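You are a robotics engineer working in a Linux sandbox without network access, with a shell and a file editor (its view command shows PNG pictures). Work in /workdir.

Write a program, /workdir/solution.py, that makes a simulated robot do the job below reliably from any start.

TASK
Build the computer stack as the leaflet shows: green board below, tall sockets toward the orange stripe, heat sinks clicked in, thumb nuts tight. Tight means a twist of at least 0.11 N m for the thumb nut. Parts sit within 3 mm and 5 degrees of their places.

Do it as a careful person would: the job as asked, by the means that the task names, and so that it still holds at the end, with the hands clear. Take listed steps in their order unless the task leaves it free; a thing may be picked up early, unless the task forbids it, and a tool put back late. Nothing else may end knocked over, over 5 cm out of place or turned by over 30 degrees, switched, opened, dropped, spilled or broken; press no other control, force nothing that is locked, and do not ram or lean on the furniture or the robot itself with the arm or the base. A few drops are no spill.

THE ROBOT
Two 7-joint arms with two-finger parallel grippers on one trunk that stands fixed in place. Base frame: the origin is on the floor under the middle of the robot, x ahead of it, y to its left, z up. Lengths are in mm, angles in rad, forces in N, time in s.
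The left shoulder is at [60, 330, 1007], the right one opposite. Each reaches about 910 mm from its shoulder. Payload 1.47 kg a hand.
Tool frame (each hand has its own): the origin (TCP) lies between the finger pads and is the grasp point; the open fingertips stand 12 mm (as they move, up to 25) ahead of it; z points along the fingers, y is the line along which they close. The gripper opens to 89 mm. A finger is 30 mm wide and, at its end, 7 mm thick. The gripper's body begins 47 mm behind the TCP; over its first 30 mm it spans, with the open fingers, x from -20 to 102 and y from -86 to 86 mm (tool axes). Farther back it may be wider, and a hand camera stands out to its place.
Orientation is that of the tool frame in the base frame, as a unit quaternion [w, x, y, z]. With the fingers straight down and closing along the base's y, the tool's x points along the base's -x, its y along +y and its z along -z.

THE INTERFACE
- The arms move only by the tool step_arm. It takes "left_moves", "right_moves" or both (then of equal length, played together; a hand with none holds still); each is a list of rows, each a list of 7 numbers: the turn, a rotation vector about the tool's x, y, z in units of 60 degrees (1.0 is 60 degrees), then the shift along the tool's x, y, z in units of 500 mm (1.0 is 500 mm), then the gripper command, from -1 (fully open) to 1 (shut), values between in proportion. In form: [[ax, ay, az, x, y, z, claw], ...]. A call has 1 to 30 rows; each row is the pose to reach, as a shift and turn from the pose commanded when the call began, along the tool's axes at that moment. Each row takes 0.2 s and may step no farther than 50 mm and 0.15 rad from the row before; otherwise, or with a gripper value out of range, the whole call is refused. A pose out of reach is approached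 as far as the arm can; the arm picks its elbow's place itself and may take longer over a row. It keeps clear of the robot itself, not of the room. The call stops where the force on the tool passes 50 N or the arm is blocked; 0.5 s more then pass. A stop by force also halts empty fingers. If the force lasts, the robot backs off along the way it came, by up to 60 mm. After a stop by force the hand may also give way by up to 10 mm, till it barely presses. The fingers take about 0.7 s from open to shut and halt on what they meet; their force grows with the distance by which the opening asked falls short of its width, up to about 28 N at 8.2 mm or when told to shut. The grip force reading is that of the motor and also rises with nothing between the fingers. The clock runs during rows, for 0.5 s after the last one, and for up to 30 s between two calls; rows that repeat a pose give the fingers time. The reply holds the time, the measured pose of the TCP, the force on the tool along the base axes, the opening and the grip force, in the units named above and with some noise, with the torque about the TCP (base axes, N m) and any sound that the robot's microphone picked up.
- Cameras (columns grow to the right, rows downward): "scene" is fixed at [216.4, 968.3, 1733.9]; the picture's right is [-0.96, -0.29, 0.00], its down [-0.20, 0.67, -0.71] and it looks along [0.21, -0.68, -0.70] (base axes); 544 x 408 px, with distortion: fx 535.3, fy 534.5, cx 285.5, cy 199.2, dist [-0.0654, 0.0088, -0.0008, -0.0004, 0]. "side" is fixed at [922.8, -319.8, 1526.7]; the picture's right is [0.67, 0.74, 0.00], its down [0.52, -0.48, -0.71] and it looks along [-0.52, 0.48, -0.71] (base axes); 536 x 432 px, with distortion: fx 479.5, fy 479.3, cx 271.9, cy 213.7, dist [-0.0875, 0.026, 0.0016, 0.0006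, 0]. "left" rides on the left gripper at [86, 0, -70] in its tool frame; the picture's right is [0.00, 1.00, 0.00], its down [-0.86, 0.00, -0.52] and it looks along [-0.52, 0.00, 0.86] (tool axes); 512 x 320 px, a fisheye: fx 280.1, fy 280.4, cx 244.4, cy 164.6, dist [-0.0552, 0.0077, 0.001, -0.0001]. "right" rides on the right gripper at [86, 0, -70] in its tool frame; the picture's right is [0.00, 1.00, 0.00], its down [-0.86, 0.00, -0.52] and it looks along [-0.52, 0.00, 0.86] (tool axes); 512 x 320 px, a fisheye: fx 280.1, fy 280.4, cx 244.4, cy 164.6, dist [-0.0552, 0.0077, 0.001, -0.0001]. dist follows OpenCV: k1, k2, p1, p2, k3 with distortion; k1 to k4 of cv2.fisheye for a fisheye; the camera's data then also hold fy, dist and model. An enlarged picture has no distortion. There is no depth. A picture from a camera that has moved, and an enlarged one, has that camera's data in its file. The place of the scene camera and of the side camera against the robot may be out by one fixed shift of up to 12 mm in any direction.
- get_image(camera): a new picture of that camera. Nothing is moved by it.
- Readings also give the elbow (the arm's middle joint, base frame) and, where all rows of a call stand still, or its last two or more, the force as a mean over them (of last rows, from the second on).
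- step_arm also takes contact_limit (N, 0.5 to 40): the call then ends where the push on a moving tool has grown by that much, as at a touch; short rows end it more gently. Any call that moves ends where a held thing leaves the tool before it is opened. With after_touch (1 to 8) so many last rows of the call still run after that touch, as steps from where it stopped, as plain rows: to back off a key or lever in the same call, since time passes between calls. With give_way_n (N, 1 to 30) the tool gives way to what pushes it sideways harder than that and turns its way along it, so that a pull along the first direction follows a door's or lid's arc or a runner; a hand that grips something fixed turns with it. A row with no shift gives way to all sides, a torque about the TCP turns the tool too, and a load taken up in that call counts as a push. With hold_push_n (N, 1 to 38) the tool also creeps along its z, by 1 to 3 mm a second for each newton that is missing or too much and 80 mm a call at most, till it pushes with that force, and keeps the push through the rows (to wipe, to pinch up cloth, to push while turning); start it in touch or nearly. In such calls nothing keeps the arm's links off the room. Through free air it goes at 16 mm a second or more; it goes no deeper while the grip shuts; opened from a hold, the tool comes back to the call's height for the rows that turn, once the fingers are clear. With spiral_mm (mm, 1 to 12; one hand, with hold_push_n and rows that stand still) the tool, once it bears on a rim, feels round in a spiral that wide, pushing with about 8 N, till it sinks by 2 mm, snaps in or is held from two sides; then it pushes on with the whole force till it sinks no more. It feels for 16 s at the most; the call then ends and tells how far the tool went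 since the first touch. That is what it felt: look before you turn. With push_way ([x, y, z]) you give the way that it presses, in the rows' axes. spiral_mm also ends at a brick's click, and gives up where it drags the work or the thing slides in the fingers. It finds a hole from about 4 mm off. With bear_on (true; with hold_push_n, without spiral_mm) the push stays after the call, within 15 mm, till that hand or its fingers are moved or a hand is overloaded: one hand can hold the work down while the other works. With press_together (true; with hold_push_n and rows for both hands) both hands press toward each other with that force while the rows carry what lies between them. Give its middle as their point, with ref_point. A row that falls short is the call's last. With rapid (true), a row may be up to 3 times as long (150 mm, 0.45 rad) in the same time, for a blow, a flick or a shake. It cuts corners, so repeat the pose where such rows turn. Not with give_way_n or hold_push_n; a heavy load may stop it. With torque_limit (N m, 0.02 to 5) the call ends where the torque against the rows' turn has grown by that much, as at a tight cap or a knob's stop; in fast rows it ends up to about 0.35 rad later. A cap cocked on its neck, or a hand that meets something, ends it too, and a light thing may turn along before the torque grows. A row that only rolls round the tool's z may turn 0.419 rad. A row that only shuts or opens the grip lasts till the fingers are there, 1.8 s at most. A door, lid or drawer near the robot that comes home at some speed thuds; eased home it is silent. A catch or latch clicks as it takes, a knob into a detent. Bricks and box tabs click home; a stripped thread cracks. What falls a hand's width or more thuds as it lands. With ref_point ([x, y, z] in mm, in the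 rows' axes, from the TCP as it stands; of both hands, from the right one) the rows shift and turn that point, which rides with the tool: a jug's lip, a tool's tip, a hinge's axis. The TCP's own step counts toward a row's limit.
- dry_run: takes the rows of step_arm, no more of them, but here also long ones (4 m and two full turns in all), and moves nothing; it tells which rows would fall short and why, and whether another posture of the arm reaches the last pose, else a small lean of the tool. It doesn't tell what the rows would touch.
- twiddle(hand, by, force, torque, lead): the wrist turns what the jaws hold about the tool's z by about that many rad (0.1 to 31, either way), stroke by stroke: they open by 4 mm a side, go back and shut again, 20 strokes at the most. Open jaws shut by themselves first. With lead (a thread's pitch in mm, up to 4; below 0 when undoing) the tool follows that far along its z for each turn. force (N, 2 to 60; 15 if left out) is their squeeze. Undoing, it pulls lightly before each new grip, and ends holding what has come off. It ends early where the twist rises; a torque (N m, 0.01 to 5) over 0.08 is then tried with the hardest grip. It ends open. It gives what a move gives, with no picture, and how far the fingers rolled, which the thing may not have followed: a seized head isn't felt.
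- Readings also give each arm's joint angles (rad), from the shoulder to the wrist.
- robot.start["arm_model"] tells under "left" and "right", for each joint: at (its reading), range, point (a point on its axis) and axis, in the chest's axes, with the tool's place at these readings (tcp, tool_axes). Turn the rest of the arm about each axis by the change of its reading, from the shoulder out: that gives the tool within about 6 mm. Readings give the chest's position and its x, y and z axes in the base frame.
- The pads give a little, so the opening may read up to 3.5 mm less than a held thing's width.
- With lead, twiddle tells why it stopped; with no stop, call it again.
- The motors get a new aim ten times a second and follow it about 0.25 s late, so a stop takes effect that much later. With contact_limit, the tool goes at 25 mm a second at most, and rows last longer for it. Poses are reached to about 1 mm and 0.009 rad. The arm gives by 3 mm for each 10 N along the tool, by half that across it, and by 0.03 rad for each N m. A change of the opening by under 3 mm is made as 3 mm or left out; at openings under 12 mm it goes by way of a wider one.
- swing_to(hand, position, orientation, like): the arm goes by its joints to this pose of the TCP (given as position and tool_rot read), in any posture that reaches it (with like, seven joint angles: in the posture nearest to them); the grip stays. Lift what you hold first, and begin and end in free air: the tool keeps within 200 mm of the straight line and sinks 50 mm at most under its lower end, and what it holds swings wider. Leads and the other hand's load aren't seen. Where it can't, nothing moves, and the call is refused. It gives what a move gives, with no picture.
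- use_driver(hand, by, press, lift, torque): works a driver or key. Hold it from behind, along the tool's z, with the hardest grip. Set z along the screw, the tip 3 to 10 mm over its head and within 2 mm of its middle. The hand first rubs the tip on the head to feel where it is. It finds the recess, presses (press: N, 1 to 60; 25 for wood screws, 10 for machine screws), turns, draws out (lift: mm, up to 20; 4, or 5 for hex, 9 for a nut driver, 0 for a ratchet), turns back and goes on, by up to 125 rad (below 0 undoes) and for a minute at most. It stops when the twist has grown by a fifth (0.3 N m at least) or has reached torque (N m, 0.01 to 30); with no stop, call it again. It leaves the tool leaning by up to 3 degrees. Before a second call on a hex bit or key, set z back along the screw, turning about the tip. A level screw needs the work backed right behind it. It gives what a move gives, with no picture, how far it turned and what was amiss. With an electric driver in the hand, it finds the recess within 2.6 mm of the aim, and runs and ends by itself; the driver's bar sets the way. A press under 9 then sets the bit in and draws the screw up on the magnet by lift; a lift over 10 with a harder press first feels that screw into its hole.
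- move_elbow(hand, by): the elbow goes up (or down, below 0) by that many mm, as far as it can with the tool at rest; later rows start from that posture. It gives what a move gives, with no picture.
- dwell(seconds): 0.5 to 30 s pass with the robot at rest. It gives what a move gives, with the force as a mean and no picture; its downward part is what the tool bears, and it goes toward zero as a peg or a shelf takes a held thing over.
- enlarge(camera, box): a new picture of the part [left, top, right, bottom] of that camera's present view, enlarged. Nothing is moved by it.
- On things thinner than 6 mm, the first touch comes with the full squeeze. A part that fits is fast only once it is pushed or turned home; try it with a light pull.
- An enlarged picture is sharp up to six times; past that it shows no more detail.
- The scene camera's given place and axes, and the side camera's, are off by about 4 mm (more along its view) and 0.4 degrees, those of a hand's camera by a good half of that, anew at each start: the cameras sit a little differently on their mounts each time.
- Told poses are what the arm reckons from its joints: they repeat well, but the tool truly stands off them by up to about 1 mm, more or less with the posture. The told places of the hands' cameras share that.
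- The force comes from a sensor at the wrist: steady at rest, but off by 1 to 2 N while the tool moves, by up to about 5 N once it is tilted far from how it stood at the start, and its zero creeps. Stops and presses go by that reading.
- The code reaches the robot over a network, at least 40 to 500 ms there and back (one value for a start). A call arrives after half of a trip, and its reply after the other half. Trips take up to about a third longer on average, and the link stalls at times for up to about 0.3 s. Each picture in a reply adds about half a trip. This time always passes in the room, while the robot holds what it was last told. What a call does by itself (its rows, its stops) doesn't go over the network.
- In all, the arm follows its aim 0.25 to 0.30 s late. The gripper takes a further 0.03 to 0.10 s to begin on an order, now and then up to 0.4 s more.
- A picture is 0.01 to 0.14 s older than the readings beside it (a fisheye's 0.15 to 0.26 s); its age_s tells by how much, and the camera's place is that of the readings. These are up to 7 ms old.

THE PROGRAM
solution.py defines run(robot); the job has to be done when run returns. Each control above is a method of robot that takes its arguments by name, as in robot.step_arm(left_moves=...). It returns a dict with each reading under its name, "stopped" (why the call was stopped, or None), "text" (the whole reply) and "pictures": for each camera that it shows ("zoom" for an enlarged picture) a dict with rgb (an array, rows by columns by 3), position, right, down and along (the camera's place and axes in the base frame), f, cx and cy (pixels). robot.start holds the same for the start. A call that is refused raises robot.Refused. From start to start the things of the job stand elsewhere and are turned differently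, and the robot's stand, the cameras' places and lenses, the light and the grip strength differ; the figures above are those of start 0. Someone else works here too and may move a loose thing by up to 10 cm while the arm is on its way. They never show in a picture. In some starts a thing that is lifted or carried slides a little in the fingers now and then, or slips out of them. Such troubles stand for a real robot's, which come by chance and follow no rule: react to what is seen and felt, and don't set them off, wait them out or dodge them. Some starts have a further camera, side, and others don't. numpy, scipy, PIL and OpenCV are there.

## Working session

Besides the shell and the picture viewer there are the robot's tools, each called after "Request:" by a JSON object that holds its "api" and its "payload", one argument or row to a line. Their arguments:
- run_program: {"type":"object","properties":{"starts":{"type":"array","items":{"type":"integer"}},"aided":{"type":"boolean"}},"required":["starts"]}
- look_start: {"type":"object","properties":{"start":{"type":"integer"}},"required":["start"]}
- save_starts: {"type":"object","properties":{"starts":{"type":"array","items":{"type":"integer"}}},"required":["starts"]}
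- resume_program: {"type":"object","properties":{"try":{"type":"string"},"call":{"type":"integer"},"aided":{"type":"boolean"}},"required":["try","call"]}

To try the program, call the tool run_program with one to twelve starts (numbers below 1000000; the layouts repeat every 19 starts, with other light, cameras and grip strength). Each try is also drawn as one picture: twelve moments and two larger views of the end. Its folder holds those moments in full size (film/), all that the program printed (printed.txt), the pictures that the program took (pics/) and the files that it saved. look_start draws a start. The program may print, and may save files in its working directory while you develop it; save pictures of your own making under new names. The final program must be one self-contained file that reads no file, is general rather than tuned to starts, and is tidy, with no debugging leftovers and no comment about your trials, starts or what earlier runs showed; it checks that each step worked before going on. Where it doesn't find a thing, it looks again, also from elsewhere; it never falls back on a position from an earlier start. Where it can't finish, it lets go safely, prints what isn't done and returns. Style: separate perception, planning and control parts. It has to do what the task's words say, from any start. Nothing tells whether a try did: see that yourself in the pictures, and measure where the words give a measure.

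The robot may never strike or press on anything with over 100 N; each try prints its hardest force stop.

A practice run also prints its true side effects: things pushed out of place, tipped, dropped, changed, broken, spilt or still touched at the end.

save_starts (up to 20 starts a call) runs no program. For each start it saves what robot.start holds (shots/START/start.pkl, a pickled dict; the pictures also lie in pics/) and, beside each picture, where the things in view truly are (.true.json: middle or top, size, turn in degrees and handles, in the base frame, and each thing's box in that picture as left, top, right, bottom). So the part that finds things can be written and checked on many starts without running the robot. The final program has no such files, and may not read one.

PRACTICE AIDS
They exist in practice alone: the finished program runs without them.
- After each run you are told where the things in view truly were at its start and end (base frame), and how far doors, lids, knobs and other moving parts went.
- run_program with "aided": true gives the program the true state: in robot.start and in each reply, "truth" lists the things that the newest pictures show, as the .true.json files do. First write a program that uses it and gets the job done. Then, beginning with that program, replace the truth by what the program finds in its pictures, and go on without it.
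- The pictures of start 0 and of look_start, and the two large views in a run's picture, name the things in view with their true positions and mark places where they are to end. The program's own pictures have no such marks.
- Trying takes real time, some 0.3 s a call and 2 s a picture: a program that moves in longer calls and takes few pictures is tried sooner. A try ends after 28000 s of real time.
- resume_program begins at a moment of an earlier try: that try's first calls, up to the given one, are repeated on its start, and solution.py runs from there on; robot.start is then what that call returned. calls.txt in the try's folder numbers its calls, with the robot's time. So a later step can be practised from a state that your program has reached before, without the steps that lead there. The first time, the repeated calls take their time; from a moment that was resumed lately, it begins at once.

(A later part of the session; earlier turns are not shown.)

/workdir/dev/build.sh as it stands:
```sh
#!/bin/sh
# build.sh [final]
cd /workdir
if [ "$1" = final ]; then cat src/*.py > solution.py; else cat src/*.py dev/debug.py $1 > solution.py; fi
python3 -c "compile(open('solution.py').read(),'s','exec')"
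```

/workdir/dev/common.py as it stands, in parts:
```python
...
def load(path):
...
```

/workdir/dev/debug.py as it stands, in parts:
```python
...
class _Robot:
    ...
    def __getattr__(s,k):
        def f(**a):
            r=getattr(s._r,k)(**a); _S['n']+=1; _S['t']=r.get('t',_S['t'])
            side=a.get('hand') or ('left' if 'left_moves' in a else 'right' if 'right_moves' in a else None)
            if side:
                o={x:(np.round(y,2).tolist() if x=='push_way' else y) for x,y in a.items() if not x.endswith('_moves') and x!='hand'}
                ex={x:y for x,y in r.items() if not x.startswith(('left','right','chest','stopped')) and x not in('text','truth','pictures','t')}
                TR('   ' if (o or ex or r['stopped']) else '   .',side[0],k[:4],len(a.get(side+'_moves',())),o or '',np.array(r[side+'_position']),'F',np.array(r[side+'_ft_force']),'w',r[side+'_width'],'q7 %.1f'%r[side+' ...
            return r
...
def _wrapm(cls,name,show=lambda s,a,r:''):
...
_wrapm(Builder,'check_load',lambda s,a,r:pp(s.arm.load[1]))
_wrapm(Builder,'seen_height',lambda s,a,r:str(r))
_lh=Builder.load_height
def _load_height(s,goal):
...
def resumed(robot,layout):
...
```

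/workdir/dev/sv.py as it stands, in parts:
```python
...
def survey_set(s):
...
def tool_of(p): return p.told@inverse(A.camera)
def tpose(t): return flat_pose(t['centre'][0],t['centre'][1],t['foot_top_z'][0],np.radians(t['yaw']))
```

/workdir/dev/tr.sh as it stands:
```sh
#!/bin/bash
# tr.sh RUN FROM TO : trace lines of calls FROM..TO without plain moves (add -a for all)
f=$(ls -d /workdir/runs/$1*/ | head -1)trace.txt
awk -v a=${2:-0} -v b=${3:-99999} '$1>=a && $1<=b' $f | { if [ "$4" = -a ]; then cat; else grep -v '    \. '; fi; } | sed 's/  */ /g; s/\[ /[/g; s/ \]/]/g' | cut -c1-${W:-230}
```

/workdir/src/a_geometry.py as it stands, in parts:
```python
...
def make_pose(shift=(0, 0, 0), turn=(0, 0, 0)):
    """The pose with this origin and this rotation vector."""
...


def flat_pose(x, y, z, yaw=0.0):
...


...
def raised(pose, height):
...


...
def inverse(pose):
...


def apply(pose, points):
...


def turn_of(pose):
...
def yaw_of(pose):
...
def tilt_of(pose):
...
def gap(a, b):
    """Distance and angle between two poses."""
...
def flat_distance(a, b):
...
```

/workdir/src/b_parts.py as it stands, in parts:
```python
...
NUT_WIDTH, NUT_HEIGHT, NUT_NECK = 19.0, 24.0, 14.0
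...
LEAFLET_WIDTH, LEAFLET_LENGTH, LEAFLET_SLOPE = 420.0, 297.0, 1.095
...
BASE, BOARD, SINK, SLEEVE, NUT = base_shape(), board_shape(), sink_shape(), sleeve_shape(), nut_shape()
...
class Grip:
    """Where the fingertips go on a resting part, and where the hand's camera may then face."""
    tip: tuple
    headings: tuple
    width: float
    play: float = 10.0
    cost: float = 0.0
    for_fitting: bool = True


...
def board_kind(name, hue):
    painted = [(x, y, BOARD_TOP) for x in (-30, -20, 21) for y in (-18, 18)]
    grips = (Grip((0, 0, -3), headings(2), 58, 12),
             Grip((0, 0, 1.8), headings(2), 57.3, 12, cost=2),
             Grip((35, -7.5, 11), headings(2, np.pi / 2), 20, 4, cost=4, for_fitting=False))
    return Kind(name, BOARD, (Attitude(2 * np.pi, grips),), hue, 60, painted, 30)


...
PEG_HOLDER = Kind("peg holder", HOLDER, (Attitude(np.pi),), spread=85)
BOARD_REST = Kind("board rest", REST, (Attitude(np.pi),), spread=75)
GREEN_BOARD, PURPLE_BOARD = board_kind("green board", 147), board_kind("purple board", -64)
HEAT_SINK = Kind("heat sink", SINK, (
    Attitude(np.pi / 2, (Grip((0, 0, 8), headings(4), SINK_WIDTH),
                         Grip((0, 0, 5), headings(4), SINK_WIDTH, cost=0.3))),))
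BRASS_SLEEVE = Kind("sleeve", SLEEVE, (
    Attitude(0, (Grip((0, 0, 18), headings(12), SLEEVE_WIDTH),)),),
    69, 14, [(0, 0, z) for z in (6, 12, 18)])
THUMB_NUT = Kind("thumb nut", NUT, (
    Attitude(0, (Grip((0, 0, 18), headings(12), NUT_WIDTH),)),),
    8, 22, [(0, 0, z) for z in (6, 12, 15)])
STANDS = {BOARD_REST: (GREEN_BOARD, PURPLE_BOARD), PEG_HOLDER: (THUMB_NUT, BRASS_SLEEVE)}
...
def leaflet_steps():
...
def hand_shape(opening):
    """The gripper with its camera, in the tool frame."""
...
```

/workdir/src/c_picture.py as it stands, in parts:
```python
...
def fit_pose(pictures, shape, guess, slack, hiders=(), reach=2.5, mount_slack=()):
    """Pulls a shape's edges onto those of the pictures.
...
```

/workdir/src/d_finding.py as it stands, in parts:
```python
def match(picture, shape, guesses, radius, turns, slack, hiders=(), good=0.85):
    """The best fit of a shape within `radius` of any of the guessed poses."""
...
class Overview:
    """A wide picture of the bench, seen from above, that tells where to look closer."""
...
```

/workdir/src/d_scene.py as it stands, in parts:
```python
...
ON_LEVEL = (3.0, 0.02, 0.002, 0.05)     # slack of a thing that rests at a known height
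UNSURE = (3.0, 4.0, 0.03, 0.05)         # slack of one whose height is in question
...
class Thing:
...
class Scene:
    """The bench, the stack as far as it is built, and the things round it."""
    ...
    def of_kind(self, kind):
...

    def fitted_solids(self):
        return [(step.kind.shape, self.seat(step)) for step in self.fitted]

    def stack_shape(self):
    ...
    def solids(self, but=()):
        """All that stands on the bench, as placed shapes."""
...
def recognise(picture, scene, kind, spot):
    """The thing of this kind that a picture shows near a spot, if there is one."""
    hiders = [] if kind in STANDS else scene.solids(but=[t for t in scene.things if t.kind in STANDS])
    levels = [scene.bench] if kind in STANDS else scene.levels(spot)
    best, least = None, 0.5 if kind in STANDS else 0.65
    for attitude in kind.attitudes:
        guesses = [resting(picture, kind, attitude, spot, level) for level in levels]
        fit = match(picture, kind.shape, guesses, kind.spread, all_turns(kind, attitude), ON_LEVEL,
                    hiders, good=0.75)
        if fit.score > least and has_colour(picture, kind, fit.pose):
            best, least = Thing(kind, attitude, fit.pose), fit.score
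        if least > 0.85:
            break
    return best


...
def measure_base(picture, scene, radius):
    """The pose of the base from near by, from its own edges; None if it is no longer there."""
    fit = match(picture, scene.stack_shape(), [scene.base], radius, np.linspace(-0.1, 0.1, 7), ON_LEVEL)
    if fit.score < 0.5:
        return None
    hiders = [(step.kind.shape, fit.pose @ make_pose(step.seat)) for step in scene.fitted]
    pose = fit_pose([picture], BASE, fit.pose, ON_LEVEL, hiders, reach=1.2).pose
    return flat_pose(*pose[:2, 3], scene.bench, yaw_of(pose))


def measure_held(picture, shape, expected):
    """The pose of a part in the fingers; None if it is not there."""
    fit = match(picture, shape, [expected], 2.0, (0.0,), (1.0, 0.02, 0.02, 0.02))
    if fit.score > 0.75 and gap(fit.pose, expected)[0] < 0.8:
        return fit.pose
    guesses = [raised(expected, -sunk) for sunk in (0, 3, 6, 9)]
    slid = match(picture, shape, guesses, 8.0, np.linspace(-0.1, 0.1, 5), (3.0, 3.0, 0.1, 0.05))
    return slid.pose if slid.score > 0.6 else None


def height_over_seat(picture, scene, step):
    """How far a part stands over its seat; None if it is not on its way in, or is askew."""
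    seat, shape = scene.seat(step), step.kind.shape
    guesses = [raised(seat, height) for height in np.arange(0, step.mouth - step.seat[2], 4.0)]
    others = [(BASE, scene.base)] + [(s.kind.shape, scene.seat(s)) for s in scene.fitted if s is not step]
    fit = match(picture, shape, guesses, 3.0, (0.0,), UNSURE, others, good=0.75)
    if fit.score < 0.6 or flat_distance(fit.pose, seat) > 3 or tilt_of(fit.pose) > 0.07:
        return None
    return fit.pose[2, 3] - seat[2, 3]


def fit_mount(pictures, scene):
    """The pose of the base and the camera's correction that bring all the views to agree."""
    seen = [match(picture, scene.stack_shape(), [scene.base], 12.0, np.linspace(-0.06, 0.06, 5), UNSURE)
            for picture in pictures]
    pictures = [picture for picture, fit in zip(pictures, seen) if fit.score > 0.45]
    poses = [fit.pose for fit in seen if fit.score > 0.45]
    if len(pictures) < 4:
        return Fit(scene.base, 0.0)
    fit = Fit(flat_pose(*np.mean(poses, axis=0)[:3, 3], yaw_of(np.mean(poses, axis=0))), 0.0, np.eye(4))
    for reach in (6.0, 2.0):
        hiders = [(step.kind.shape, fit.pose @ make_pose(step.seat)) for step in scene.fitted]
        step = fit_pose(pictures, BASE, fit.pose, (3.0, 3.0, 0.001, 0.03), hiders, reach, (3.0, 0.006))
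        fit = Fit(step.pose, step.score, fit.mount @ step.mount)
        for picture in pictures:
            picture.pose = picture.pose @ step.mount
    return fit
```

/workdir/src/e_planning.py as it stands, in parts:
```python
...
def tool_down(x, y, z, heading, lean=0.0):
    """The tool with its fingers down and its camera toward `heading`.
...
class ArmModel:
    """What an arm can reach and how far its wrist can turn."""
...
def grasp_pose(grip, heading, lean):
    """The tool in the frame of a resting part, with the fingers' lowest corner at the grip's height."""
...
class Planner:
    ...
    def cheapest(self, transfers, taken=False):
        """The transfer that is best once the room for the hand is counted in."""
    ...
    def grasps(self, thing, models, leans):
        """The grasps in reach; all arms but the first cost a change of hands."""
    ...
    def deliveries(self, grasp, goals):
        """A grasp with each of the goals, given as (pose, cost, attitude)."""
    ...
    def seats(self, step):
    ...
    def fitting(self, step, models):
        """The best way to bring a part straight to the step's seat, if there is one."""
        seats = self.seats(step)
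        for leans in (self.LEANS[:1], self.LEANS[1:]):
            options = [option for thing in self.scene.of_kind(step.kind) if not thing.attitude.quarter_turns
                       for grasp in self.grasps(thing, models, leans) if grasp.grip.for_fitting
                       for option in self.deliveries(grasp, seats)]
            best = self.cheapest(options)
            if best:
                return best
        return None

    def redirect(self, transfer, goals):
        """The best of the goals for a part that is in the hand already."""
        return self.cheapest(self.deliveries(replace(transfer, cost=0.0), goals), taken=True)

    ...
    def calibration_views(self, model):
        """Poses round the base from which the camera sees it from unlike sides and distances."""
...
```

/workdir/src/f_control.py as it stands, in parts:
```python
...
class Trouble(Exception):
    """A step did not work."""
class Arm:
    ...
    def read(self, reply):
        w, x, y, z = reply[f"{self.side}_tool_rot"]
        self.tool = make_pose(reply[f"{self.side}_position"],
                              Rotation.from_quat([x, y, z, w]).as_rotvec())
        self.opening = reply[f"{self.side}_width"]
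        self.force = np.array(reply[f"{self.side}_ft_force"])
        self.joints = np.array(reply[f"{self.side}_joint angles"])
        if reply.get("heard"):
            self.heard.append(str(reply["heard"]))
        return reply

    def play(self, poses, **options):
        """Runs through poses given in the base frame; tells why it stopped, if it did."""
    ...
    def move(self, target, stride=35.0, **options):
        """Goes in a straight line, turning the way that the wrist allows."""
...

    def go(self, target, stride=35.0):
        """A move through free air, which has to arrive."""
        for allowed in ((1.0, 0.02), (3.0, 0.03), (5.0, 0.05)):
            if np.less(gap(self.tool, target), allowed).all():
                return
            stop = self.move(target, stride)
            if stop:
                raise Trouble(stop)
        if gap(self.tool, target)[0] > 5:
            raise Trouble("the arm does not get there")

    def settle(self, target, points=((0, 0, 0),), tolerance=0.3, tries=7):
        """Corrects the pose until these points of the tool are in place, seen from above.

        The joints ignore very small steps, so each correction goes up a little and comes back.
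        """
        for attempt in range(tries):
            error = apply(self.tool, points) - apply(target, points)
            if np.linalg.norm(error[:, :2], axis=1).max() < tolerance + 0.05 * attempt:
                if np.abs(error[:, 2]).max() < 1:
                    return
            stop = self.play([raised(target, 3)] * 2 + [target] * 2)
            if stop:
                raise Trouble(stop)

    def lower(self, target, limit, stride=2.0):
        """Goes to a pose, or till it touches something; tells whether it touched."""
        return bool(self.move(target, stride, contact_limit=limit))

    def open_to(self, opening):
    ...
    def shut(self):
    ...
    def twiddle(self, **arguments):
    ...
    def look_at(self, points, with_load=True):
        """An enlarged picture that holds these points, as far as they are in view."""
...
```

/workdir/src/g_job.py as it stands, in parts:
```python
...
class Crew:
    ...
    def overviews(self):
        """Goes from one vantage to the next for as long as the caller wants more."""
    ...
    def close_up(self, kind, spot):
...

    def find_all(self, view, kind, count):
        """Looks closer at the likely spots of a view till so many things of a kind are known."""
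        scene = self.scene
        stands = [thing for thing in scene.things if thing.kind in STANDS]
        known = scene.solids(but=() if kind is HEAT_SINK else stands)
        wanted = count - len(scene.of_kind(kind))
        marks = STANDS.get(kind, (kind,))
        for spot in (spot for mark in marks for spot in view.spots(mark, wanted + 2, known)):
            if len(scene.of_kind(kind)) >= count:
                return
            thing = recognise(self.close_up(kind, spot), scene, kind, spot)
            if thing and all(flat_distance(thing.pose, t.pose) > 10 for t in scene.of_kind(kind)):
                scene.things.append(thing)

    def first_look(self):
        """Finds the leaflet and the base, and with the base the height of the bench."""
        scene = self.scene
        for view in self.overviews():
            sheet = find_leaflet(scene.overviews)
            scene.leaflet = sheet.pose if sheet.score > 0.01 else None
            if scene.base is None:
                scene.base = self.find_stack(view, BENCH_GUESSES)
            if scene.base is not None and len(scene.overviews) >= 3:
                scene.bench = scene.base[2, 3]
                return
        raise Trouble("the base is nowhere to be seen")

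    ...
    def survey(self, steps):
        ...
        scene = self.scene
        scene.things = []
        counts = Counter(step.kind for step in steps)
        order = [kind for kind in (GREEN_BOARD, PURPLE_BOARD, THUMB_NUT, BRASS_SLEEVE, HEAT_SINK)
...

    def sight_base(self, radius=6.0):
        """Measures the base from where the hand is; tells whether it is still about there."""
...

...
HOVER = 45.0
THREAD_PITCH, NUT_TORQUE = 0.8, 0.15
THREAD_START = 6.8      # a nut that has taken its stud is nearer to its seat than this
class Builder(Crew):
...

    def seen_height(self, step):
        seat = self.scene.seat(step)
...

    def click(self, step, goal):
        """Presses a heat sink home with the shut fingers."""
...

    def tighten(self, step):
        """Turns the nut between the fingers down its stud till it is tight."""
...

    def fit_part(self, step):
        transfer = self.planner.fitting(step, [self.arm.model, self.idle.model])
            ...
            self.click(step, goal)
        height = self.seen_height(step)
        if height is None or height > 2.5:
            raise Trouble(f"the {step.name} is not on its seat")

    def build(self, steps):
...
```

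Request:
{"api": "resume_program", "payload": {
  "try": "012_start0",
  "call": 330
}}

```text
start 0: the program ran to its end; ended at 729 s after 65 calls; force stops 0; side effects: st nut3 is still touched; picture: runs/014_start0/film.png
truly, at the start (base frame, mm): stack base middle [432.0, 106.0, 772.0], turned 138.0 degrees; green circuit board middle [387.0, 251.0, 765.0], turned -92.0 degrees; purple circuit board middle [487.0, 248.0, 765.0], turned -92.0 degrees; brass sleeve middle [304.0, -46.0, 763.0], turned -80.0 degrees; brass sleeve middle [347.0, -38.0, 763.0], turned -80.0 degrees; brass sleeve middle [390.0, -31.0, 763.0], turned -80.0 degrees; brass sleeve middle [434.0, -23.0, 763.0], turned -80.0 degrees; heat sink middle [512.0, -11.0, 748.0], turned 131.0 degrees; heat sink middle [638.0, 115.0, 748.0], turned -76.0 degrees; thumb nut middle [311.0, -91.0, 760.0], turned 100.0 degrees; thumb nut middle [355.0, -84.0, 760.0], turned 100.0 degrees; thumb nut middle [398.0, -76.0, 760.0], turned 100.0 degrees; thumb nut middle [442.0, -69.0, 760.0], turned 100.0 degrees; board rest middle [437.0, 250.0, 748.0], turned -92.0 degrees; peg holder middle [373.0, -57.0, 748.0], turned -80.0 degrees; stack leaflet middle [796.0, 158.0, 873.0], turned -97.0 degrees
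truly, at the end (base frame, mm): stack base middle [432.0, 107.0, 772.0], turned 138.0 degrees; green circuit board middle [433.0, 107.0, 770.0], turned 138.0 degrees; purple circuit board middle [432.0, 107.0, 802.0], turned 138.0 degrees; brass sleeve middle [387.0, 115.0, 779.0], turned -63.0 degrees; brass sleeve middle [445.0, 62.0, 779.0], turned -63.0 degrees; brass sleeve middle [478.0, 98.0, 779.0], turned -63.0 degrees; brass sleeve middle [419.0, 151.0, 779.0], turned -63.0 degrees; heat sink middle [433.0, 107.0, 773.0], turned 138.0 degrees; heat sink middle [432.0, 106.0, 805.0], turned -42.0 degrees; thumb nut middle [311.0, -91.0, 760.0], turned 100.0 degrees; thumb nut middle [355.0, -84.0, 760.0], turned 100.0 degrees; thumb nut middle [398.0, -76.0, 760.0], turned 100.0 degrees; thumb nut middle [387.0, 115.0, 807.0], turned 135.0 degrees; board rest middle [437.0, 250.0, 748.0], turned -92.0 degrees; peg holder middle [373.0, -57.0, 748.0], turned -80.0 degrees; folded orange t-shirt middle [395.0, 445.0, 771.0], turned -89.0 degrees
[431.96 106.81 739.75][  0.    0.  137.6] 0.0
shut 0.01 18.4
0.022 Tz 0.050 [] 
0.048 Tz 0.080 [] [431.89 106.99 739.75][  0.     0.   137.57]
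0.069 Tz 0.080 [] 
0.094 Tz 0.090 [] [432.02 106.88 739.75][  0.     0.   137.56]
0.117 Tz 0.090 [] 
0.142 Tz 0.100 [] [432.   106.82 739.75][  0.     0.   137.58]
0.168 Tz 0.100 [] 
0.191 Tz 0.090 [] [431.89 106.9  739.75][  0.    0.  137.6]
0.221 Tz 0.090 [] 
0.243 Tz 0.060 [] [432.03 107.14 739.75][  0.     0.   137.57]
0.266 Tz 0.090 [] 
0.291 Tz 0.110 [] [432.07 106.84 739.75][  0.     0.   137.48]
0.318 Tz 0.100 [] 
0.342 Tz 0.090 [] [432.23 106.95 739.75][  0.    0.  137.5]
0.0 [431.97 106.77 739.75][  0.     0.   137.46]
-0.024 Tz -0.020 
-0.049 Tz 0.010 [432.07 106.94 739.75][  0.     0.   137.52]
-0.078 Tz 0.020 
-0.096 Tz 0.000 [432.   106.84 739.75][  0.     0.   137.49]
-0.121 Tz -0.030 
-0.148 Tz -0.060 [431.96 106.76 739.75][  0.     0.   137.53]
-0.174 Tz -0.090 
-0.199 Tz -0.090 [431.91 106.88 739.75][  0.     0.   137.55]
```

```bash
cd /workdir && cat > dev/e8.py <<'E'
def run(robot):
    robot=resumed(robot,0)
    A=Arm(robot,'left')
    A.claw=1-2*A.opening/88.8
    def tru():
        r=robot.enlarge(camera='left',box=[150,130,350,310])
        n=[t for t in r['truth'] if t['name']=='thumb nut' and t['centre'][2]>790][0]
        b=[t for t in r['truth'] if 'base' in t['name']]
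        return n['yaw'],b[0]['yaw'] if b else None
    def tz(): return np.array(robot.dwell(seconds=0.5)['left_torque'])[2]
    T=A.tool.copy()
    A.play([T@make_pose(turn=(0,0,-0.14*k)) for k in range(1,19)]); A.settle(T@make_pose(turn=(0,0,-2.52)))
    A.shut(); print('shut',tz(),A.opening,tru())
    tot=0
    for d in [-0.1]*8+[0.1]*30:
        r=A.read(robot.step_arm(left_moves=[[0,0,d/(np.pi/3),0,0,0,1]])); tot+=d
        z=tz(); print('%.1f %.2f %.2f'%(tot,r['left_torque'][2],z),*tru(),A.heard or '',end=' | ')
        if z>0.4 or A.heard: break
E
dev/build.sh dev/e8.py
```

```text
(no output)
```

Request:
{"api": "resume_program", "payload": {
  "try": "012_start0",
  "call": 330,
  "aided": true
}}

```text
start 0: the program ran to its end; ended at 759 s after 120 calls; force stops 0; side effects: st nut3 is still touched; picture: runs/015_start0/film.png
truly, at the start (base frame, mm): stack base middle [432.0, 106.0, 772.0], turned 138.0 degrees; green circuit board middle [387.0, 251.0, 765.0], turned -92.0 degrees; purple circuit board middle [487.0, 248.0, 765.0], turned -92.0 degrees; brass sleeve middle [304.0, -46.0, 763.0], turned -80.0 degrees; brass sleeve middle [347.0, -38.0, 763.0], turned -80.0 degrees; brass sleeve middle [390.0, -31.0, 763.0], turned -80.0 degrees; brass sleeve middle [434.0, -23.0, 763.0], turned -80.0 degrees; heat sink middle [512.0, -11.0, 748.0], turned 131.0 degrees; heat sink middle [638.0, 115.0, 748.0], turned -76.0 degrees; thumb nut middle [311.0, -91.0, 760.0], turned 100.0 degrees; thumb nut middle [355.0, -84.0, 760.0], turned 100.0 degrees; thumb nut middle [398.0, -76.0, 760.0], turned 100.0 degrees; thumb nut middle [442.0, -69.0, 760.0], turned 100.0 degrees; board rest middle [437.0, 250.0, 748.0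], turned -92.0 degrees; peg holder middle [373.0, -57.0, 748.0], turned -80.0 degrees; stack leaflet middle [796.0, 158.0, 873.0], turned -97.0 degrees
truly, at the end (base frame, mm): stack base middle [432.0, 107.0, 772.0], turned 138.0 degrees; green circuit board middle [433.0, 107.0, 770.0], turned 138.0 degrees; purple circuit board middle [432.0, 106.0, 802.0], turned 138.0 degrees; brass sleeve middle [387.0, 115.0, 779.0], turned -63.0 degrees; brass sleeve middle [445.0, 62.0, 779.0], turned -64.0 degrees; brass sleeve middle [478.0, 98.0, 779.0], turned -64.0 degrees; brass sleeve middle [420.0, 151.0, 779.0], turned -63.0 degrees; heat sink middle [433.0, 107.0, 773.0], turned 138.0 degrees; heat sink middle [433.0, 106.0, 805.0], turned -42.0 degrees; thumb nut middle [311.0, -91.0, 760.0], turned 100.0 degrees; thumb nut middle [355.0, -84.0, 760.0], turned 100.0 degrees; thumb nut middle [398.0, -76.0, 760.0], turned 100.0 degrees; thumb nut middle [387.0, 115.0, 807.0], turned 125.0 degrees; board rest middle [437.0, 250.0, 748.0], turned -92.0 degrees; peg holder middle [373.0, -57.0, 748.0], turned -80.0 degrees; folded orange t-shirt middle [395.0, 445.0, 771.0], turned -89.0 degrees
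shut 0.01 18.9 (144.0, 138.0)
-0.1 -0.14 -0.09 145.0 138.0  | -0.2 -0.21 -0.15 147.0 138.0  | -0.3 -0.25 -0.20 151.0 138.0  | -0.4 -0.21 -0.18 153.0 138.0  | -0.5 -0.15 -0.12 154.0 138.0  | -0.6 -0.13 -0.07 154.0 138.0  | -0.7 -0.07 -0.04 154.0 138.0  | -0.8 -0.13 -0.05 156.0 138.0  | -0.7 0.17 0.09 151.0 138.0  | -0.6 0.20 0.05 146.0 138.0  | -0.5 0.24 0.13 142.0 138.0  | -0.4 0.22 0.12 137.0 138.0  | -0.3 0.21 0.10 135.0 138.0  | -0.2 0.15 0.09 134.0 138.0  | -0.1 0.12 0.07 134.0 138.0  | -0.0 0.06 0.01 134.0 138.0  | 0.1 0.14 0.08 134.0 138.0  | 0.2 0.25 0.14 133.0 138.0  | 0.3 0.19 0.10 132.0 138.0  | 0.4 0.15 0.02 132.0 138.0  | 0.5 0.08 0.03 131.0 138.0  | 0.6 0.07 -0.01 131.0 138.0  | 0.7 0.20 0.07 131.0 138.0  | 0.8 0.22 0.13 130.0 138.0  | 0.9 0.17 0.07 129.0 138.0  | 1.0 0.16 0.07 129.0 138.0  | 1.1 0.09 0.05 129.0 138.0  | 1.2 0.13 0.06 129.0 138.0  | 1.3 0.20 0.10 128.0 138.0  | 1.4 0.19 0.09 128.0 138.0  | 1.5 0.17 0.08 127.0 138.0  | 1.6 0.13 0.05 127.0 138.0  | 1.7 0.06 0.00 127.0 138.0  | 1.8 0.17 0.05 126.0 138.0  | 1.9 0.24 0.10 126.0 138.0  | 2.0 0.18 0.10 125.0 138.0  | 2.1 0.12 0.04 125.0 138.0  | 2.2 0.10 0.03 125.0 138.0  |
```

```bash
cd /workdir && cat > dev/e8.py <<'E'
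def run(robot):
    robot=resumed(robot,0)
    A=Arm(robot,'left')
    A.claw=1-2*A.opening/88.8
    def tru():
        r=robot.enlarge(camera='left',box=[150,130,350,310])
        n=[t for t in r['truth'] if t['name']=='thumb nut' and t['centre'][2]>790][0]
        b=[t for t in r['truth'] if 'base' in t['name']]
        return n['yaw'],b[0]['yaw'] if b else None
    T=A.tool.copy()
    A.play([T@make_pose(turn=(0,0,-0.14*k)) for k in range(1,11)]); A.settle(T@make_pose(turn=(0,0,-1.4)))
    A.shut()
    for k in range(12):
        r=A.read(robot.step_arm(left_moves=[[0,0,-0.14/(np.pi/3),0,0,0,1]])); print('%.2f'%r['left_torque'][2],tru()[0],end=' | ')
    print()
    for k in range(26):
        r=A.read(robot.step_arm(left_moves=[[0,0,0.06/(np.pi/3),0,0,0,1]])); print('%.2f'%r['left_torque'][2],tru()[0],end=' | ')
    print()
    A.open_to(28)
    for tq in (0.15,0.15,0.18,0.21,0.25,0.35):
        r=A.twiddle(by=3.0,lead=0.8,torque=tq); print(tq,r['stopped'],r.get('fingers rolled'),r.get('strokes'),tru(),A.heard)
E
dev/build.sh dev/e8.py
```

```text
(no output)
```

Request:
{"api": "resume_program", "payload": {
  "try": "012_start0",
  "call": 330,
  "aided": true
}}

```text
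start 0: the program ran to its end; ended at 804 s after 95 calls; force stops 0; side effects: none; picture: runs/016_start0/film.png
truly, at the start (base frame, mm): stack base middle [432.0, 106.0, 772.0], turned 138.0 degrees; green circuit board middle [387.0, 251.0, 765.0], turned -92.0 degrees; purple circuit board middle [487.0, 248.0, 765.0], turned -92.0 degrees; brass sleeve middle [304.0, -46.0, 763.0], turned -80.0 degrees; brass sleeve middle [347.0, -38.0, 763.0], turned -80.0 degrees; brass sleeve middle [390.0, -31.0, 763.0], turned -80.0 degrees; brass sleeve middle [434.0, -23.0, 763.0], turned -80.0 degrees; heat sink middle [512.0, -11.0, 748.0], turned 131.0 degrees; heat sink middle [638.0, 115.0, 748.0], turned -76.0 degrees; thumb nut middle [311.0, -91.0, 760.0], turned 100.0 degrees; thumb nut middle [355.0, -84.0, 760.0], turned 100.0 degrees; thumb nut middle [398.0, -76.0, 760.0], turned 100.0 degrees; thumb nut middle [442.0, -69.0, 760.0], turned 100.0 degrees; board rest middle [437.0, 250.0, 748.0], turned -92.0 degrees; peg holder middle [373.0, -57.0, 748.0], turned -80.0 degrees; stack leaflet middle [796.0, 158.0, 873.0], turned -97.0 degrees
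truly, at the end (base frame, mm): stack base middle [432.0, 107.0, 772.0], turned 138.0 degrees; green circuit board middle [432.0, 107.0, 770.0], turned 138.0 degrees; purple circuit board middle [432.0, 106.0, 802.0], turned 138.0 degrees; brass sleeve middle [387.0, 115.0, 779.0], turned -63.0 degrees; brass sleeve middle [445.0, 62.0, 779.0], turned -63.0 degrees; brass sleeve middle [477.0, 98.0, 779.0], turned -63.0 degrees; brass sleeve middle [419.0, 151.0, 779.0], turned -62.0 degrees; heat sink middle [433.0, 107.0, 773.0], turned 138.0 degrees; heat sink middle [432.0, 106.0, 805.0], turned -42.0 degrees; thumb nut middle [311.0, -91.0, 760.0], turned 100.0 degrees; thumb nut middle [355.0, -84.0, 760.0], turned 100.0 degrees; thumb nut middle [398.0, -76.0, 760.0], turned 100.0 degrees; thumb nut middle [386.0, 115.0, 807.0], turned 126.0 degrees; board rest middle [437.0, 250.0, 748.0], turned -92.0 degrees; peg holder middle [373.0, -57.0, 748.0], turned -80.0 degrees; folded orange t-shirt middle [395.0, 445.0, 771.0], turned -89.0 degrees
-0.11 145.0 | -0.22 147.0 | -0.20 150.0 | -0.14 150.0 | -0.06 149.0 | -0.19 151.0 | -0.22 155.0 | -0.17 155.0 | -0.10 155.0 | -0.11 155.0 | -0.19 160.0 | -0.23 167.0 | 
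0.06 164.0 | 0.12 162.0 | 0.09 160.0 | 0.14 157.0 | 0.17 155.0 | 0.15 152.0 | 0.18 149.0 | 0.18 146.0 | 0.19 144.0 | 0.21 141.0 | 0.18 138.0 | 0.21 136.0 | 0.19 135.0 | 0.16 135.0 | 0.15 135.0 | 0.11 134.0 | 0.08 134.0 | 0.06 134.0 | 0.10 134.0 | 0.16 134.0 | 0.21 133.0 | 0.20 132.0 | 0.20 132.0 | 0.17 131.0 | 0.15 131.0 | 0.12 131.0 | 
0.15 the twist at the wrist rose to the torque asked for 0.017 2 (132.0, 138.0) []
0.15 the twist at the wrist rose to the torque asked for 0.017 2 (132.0, 138.0) []
0.18 the twist at the wrist rose to the torque asked for 0.017 2 (131.0, 138.0) []
0.21 None 3.002 4 (128.0, 138.0) []
0.25 the twist at the wrist rose to the torque asked for 0.175 2 (128.0, 138.0) []
0.35 None 3.002 2 (126.0, 138.0) []
```

```bash
cd /workdir
python3 - <<'E'
s=open('src/d_scene.py').read()
a=s.index('    fit = match(picture, scene.stack_shape(), [scene.base], radius'); b=s.index('def measure_held')
s=s[:a]+'''    turns = np.linspace(-0.1, 0.1, 7)
    pose = match(picture, BASE, [scene.base], radius, turns, ON_LEVEL, scene.fitted_solids()).pose
    fit = fit_pose([picture], BASE, pose, ON_LEVEL, scene.fitted_solids(pose), reach=1.2)
    return flat_pose(*fit.pose[:2, 3], scene.bench, yaw_of(fit.pose)) if fit.score > 0.5 else None


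'''+s[b:]
s=s.replace('''    def fitted_solids(self):
        return [(step.kind.shape, self.seat(step)) for step in self.fitted]
''','''    def fitted_solids(self, base=None):
        base = self.base if base is None else base
        return [(step.kind.shape, base @ make_pose(step.seat)) for step in self.fitted]
''')
s=s.replace('''        hiders = [(step.kind.shape, fit.pose @ make_pose(step.seat)) for step in scene.fitted]
        step = fit_pose(pictures, BASE, fit.pose, (3.0, 3.0, 0.001, 0.03), hiders, reach, (3.0, 0.006))
''','''        step = fit_pose(pictures, BASE, fit.pose, (3.0, 3.0, 0.001, 0.03),
                        scene.fitted_solids(fit.pose), reach, (3.0, 0.006))
''')
s=s.replace('''    seen = [match(picture, scene.stack_shape(), [scene.base], 12.0, np.linspace(-0.06, 0.06, 5), UNSURE)
            for picture in pictures]''','''    seen = [match(picture, BASE, [scene.base], 12.0, np.linspace(-0.06, 0.06, 5), UNSURE,
                  scene.fitted_solids()) for picture in pictures]''')
s=s.replace('''    hiders = [] if kind in STANDS else scene.solids(but=[t for t in scene.things if t.kind in STANDS])
''','''    hiders = scene.solids(but=[thing for thing in scene.things if thing.kind in STANDS])
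''')
a=s.index('def height_over_seat'); b=s.index('def fit_mount')
s=s[:a]+'''def measure_on_seat(picture, scene, step):
    """The pose of a part on or over its seat; None if it is not there, or is askew."""
    seat = scene.seat(step)
    guesses = [raised(seat, height) for height in np.arange(0, step.mouth - step.seat[2], 4.0)]
    others = [(s.kind.shape, scene.seat(s)) for s in scene.fitted if s is not step]
    fit = match(picture, step.kind.shape, guesses, 4.0, (0.0,), UNSURE, [(BASE, scene.base), *others], 0.75)
    there = fit.score > 0.6 and flat_distance(fit.pose, seat) < 5 and tilt_of(fit.pose) < 0.07
    return fit.pose if there else None


'''+s[b:]
open('src/d_scene.py','w').write(s)

s=open('src/f_control.py').read()
a=s.index('    def go(self'); b=s.index('    def lower(')
s=s[:a]+'''    def go(self, target, stride=35.0):
        """A move through free air, which has to arrive."""
        if np.less(gap(self.tool, target), (0.7, 0.01)).all():
            return
        for _ in range(3):
            stop = self.move(target, stride)
            if stop:
                raise Trouble(stop)
            if np.less(gap(self.tool, target), (3.5, 0.03)).all():
                return
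        raise Trouble("the arm does not get there")

    def settle(self, target, points=((0, 0, 0),), tolerance=0.3):
        """Corrects the pose until these points of the tool are in place, seen from above.

        The joints ignore very small steps, so each correction goes up a little and comes back.
        """
        for attempt in range(8):
            error = apply(self.tool, points) - apply(target, points)
            off = np.linalg.norm(error[:, :2], axis=1).max()
            if off < tolerance + 0.04 * attempt and np.abs(error[:, 2]).max() < 1:
                return
            step, share = inverse(self.tool) @ target, 1.0 if np.abs(error).max() > 1.3 else 0.6
            aim = self.tool @ make_pose(step[:3, 3] * share, turn_of(step) * share)
            stop = self.play([raised(aim, 3)] * 2 + [aim] * 2)
            if stop:
                raise Trouble(stop)

'''+s[b:]
s=s.replace('''        self.force = np.array(reply[f"{self.side}_ft_force"])
''','''        self.twist = reply[f"{self.side}_torque"][2]
''')
open('src/f_control.py','w').write(s)

s=open('src/g_job.py').read()
a=s.index('    def find_all('); b=s.index('    def first_look')
s=s[:a]+'''    def find_all(self, view, kind, count, hints=()):
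        """Looks closer at the likely spots of a view till so many things of a kind are known."""
        scene = self.scene
        if len(scene.of_kind(kind)) >= count:
            return
        if kind in STANDS:
            known = scene.solids(but=scene.things)
            spots = [*hints, *(spot for mark in STANDS[kind] for spot in view.spots(mark, 1, known))]
        else:
            stands = [thing for thing in scene.things if thing.kind in STANDS and kind.hue is not None]
            spots = view.spots(kind, count - len(scene.of_kind(kind)) + 2, scene.solids(but=stands))
        for spot in spots:
            thing = recognise(self.close_up(kind, spot), scene, kind, spot)
            if thing and all(flat_distance(thing.pose, t.pose) > 10 for t in scene.of_kind(kind)):
                scene.things.append(thing)
            if len(scene.of_kind(kind)) >= count:
                return

'''+s[b:]
a=s.index('        scene.things = []\n        counts'); b=s.index('    def sight_base')
s=s[:a]+'''        hints = {kind: [thing.pose[:3, 3] for thing in scene.of_kind(kind)] for kind in STANDS}
        counts = Counter([*STANDS, *(step.kind for step in steps)])
        scene.things = []
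        for view in self.overviews():
            for kind in (GREEN_BOARD, PURPLE_BOARD, *STANDS, THUMB_NUT, BRASS_SLEEVE, HEAT_SINK):
                self.find_all(view, kind, counts[kind], hints.get(kind))
            missing = counts - Counter(thing.kind for thing in scene.things)
            if not missing or (set(missing) <= set(STANDS) and len(scene.overviews) >= 3):
                return

'''+s[b:]
a=s.index('    def seen_height('); b=s.index('    def click(')
s=s[:a]+'''    def see_on_seat(self, step):
        corners = step.kind.shape.corners(5)
        points = apply(self.scene.seat(step), np.concatenate([corners, corners + (0, 0, 8)]))
        return measure_on_seat(self.arm.look_at(points), self.scene, step)

    def seen_height(self, step):
        """How far the step's part stands over its seat; infinite if it is not there."""
        pose = self.see_on_seat(step)
        return np.inf if pose is None else pose[2, 3] - self.scene.seat(step)[2, 3]

'''+s[b:]
a=s.index('    def tighten('); b=s.index('    def fit_part(')
s=s[:a]+'''    def centre_on_nut(self, step):
        """Puts the open fingers round the nut, with the wrist half way; gives the nut's height."""
        arm, seat = self.arm, self.scene.seat(step)
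        outward = np.arctan2(*(seat[:3, 3] - arm.model.shoulder)[1::-1])
        arm.go(tool_down(*arm.tool[:3, 3], outward))
        nut = self.see_on_seat(step)
        if nut is None:
            raise Trouble("the nut is not on its stud")
        grip = THUMB_NUT.attitudes[0].grips[0]
        arm.settle(flat_pose(*nut[:3, 3]) @ grasp_pose(grip, outward, 0.0), tolerance=0.4)
        return nut[2, 3] - seat[2, 3]

    def twist_borne(self):
        """Turns the nut on in small steps, and gives the greatest twist that it stood."""
        arm, most = self.arm, 0.0
        rest = arm.twist
        arm.shut()
        for _ in range(10):
            arm.play([arm.tool @ make_pose(turn=(0, 0, 0.07))])
            most = max(most, arm.twist - rest)
            if most >= NUT_TORQUE:
                break
        arm.open_to(NUT_WIDTH + 10)
        return most

    def tighten(self, step):
        """Turns the nut between the fingers down its stud till it is tight."""
        arm = self.arm
        arm.load = None
        for _ in range(8):
            stop = arm.twiddle(by=13.5, lead=THREAD_PITCH, torque=NUT_TORQUE)["stopped"]
            if stop and "torque asked" not in stop:
                raise Trouble(stop)
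            height = self.centre_on_nut(step)
            if height < (1.5 if stop else 0.9) and self.twist_borne() >= NUT_PROOF:
                return
        raise Trouble("the nut does not get tight")

'''+s[b:]
s=s.replace('THREAD_PITCH, NUT_TORQUE = 0.8, 0.15','THREAD_PITCH, NUT_TORQUE, NUT_PROOF = 0.8, 0.15, 0.135')
s=s.replace('''        height = self.seen_height(step)
        if height is None or height > 2.5:''','''        if self.seen_height(step) > 3:''')
open('src/g_job.py','w').write(s)
s=open('src/b_parts.py').read()
s=s.replace(', cost=4, for_fitting=False)',', cost=4)')
open('src/b_parts.py','w').write(s)
s=open('dev/debug.py').read()
s=s.replace("_lh=Builder","for _n in('twist_borne','centre_on_nut'): _wrapm(Builder,_n,lambda s,a,r:'%.2f'%r)\n_lh=Builder").replace("lambda s,a,r:str(r))","lambda s,a,r:'%.1f'%r)")
s=s.replace("'w',r[side+'_width']","'Tz',r[side+'_torque'][2],'w',r[side+'_width']")
open('dev/debug.py','w').write(s)
E
cat > dev/plan.py <<'E'
exec(open('/workdir/dev/sv.py').read())
import time,sys
KM={'green circuit board':GREEN_BOARD,'purple circuit board':PURPLE_BOARD,'brass sleeve':BRASS_SLEEVE,'thumb nut':THUMB_NUT,'heat sink':HEAT_SINK,'board rest':BOARD_REST,'peg holder':PEG_HOLDER}
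def true_scene(s):
    pics,T=survey_set(s); st=pickle.load(open(f'/workdir/shots/{s}/start.pkl','rb'))
    sc=Scene(740.); M=[ArmModel(st,'left'),ArmModel(st,'right')]
    for t in T:
        if t['name'] in KM: k=KM[t['name']]; sc.things.append(Thing(k,k.attitudes[0],tpose(t)))
        elif 'base' in t['name']: sc.base=tpose(t)
        elif 'leaflet' in t['name']: sc.leaflet=tpose(t)@flat_pose(0,-96.5,0)@make_pose(turn=(LEAFLET_SLOPE,0,0))
    for p in pics: p.hand=[(hand_shape(88.8),tool_of(p))]
    sc.overviews=[Overview(p,740.) for p in pics]
    return sc,M
if __name__=='__main__':
  for s in map(int,sys.argv[1:] or range(19)):
    sc,M=true_scene(s); P=Planner(sc)
    out=[]; t0=time.time(); nv=[len(P.calibration_views(m)) for m in M]
    for step in leaflet_steps():
        r=P.fitting(step,M)
        if r is None: out.append('NONE  '); th=(sc.of_kind(step.kind)+[None])[0]
        else:
            th=r.thing; lean=np.arccos(-r.hold[2,2].clip(-1,1)); out.append('%s%.1f%s%s'%('L' if r.model.shoulder[1]>0 else 'R',r.cost,'/%.0f'%np.degrees(lean) if lean>.01 else '  ','s' if r.grip.tip[0] else ''))
            if r.model is not M[0]: M.reverse()
        if th: sc.things.remove(th)
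        sc.fitted.append(step)
    print('%2d'%s,nv,*out,'%.1fs'%(time.time()-t0))
E
python3 dev/plan.py 4 9; dev/build.sh
```

```text
 4 [5, 5] L0.5   R3.2   R1.2   R1.2   R1.2   R1.2   L3.1   L6.7/11 L1.1   L1.7   L0.7   L0.9   1.8s
 9 [6, 1] L7.4  s L5.1/11 L1.2   L1.2   L1.2   L1.2   L13.5/20s L7.8/20 L1.1   L0.0   L0.1   L0.9   1.7s
```

```bash
cd /workdir && python3 - <<'E'
s=open('src/e_planning.py').read()
a=s.index('        seats = self.seats(step)\n'); b=s.index('    def redirect(')
s=s[:a]+'''        seats, best = self.seats(step), None
        for leans in (self.LEANS[:1], self.LEANS):
            best = self.cheapest(
                option for thing in self.scene.of_kind(step.kind) if not thing.attitude.quarter_turns
                for grasp in self.grasps(thing, models, leans)
                for option in self.deliveries(grasp, seats))
            if best and best.cost < 4:
                break
        return best

'''+s[b:]
open('src/e_planning.py','w').write(s)
s=open('src/b_parts.py').read()
s=s.replace('    for_fitting: bool = True\n','')
open('src/b_parts.py','w').write(s)
E
python3 dev/plan.py 4 9; dev/build.sh
```

```text
 4 [5, 5] L0.5   R3.2   R1.2   R1.2   R1.2   R1.2   L3.1   L6.7/11 L1.1   L1.7   L0.7   L0.9   1.7s
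 9 [6, 1] L5.5/11 L5.1/11 L1.2   L1.2   L1.2   L1.2   L13.5/20s L7.8/20 L1.1   L0.0   L0.1   L0.9   1.6s
```

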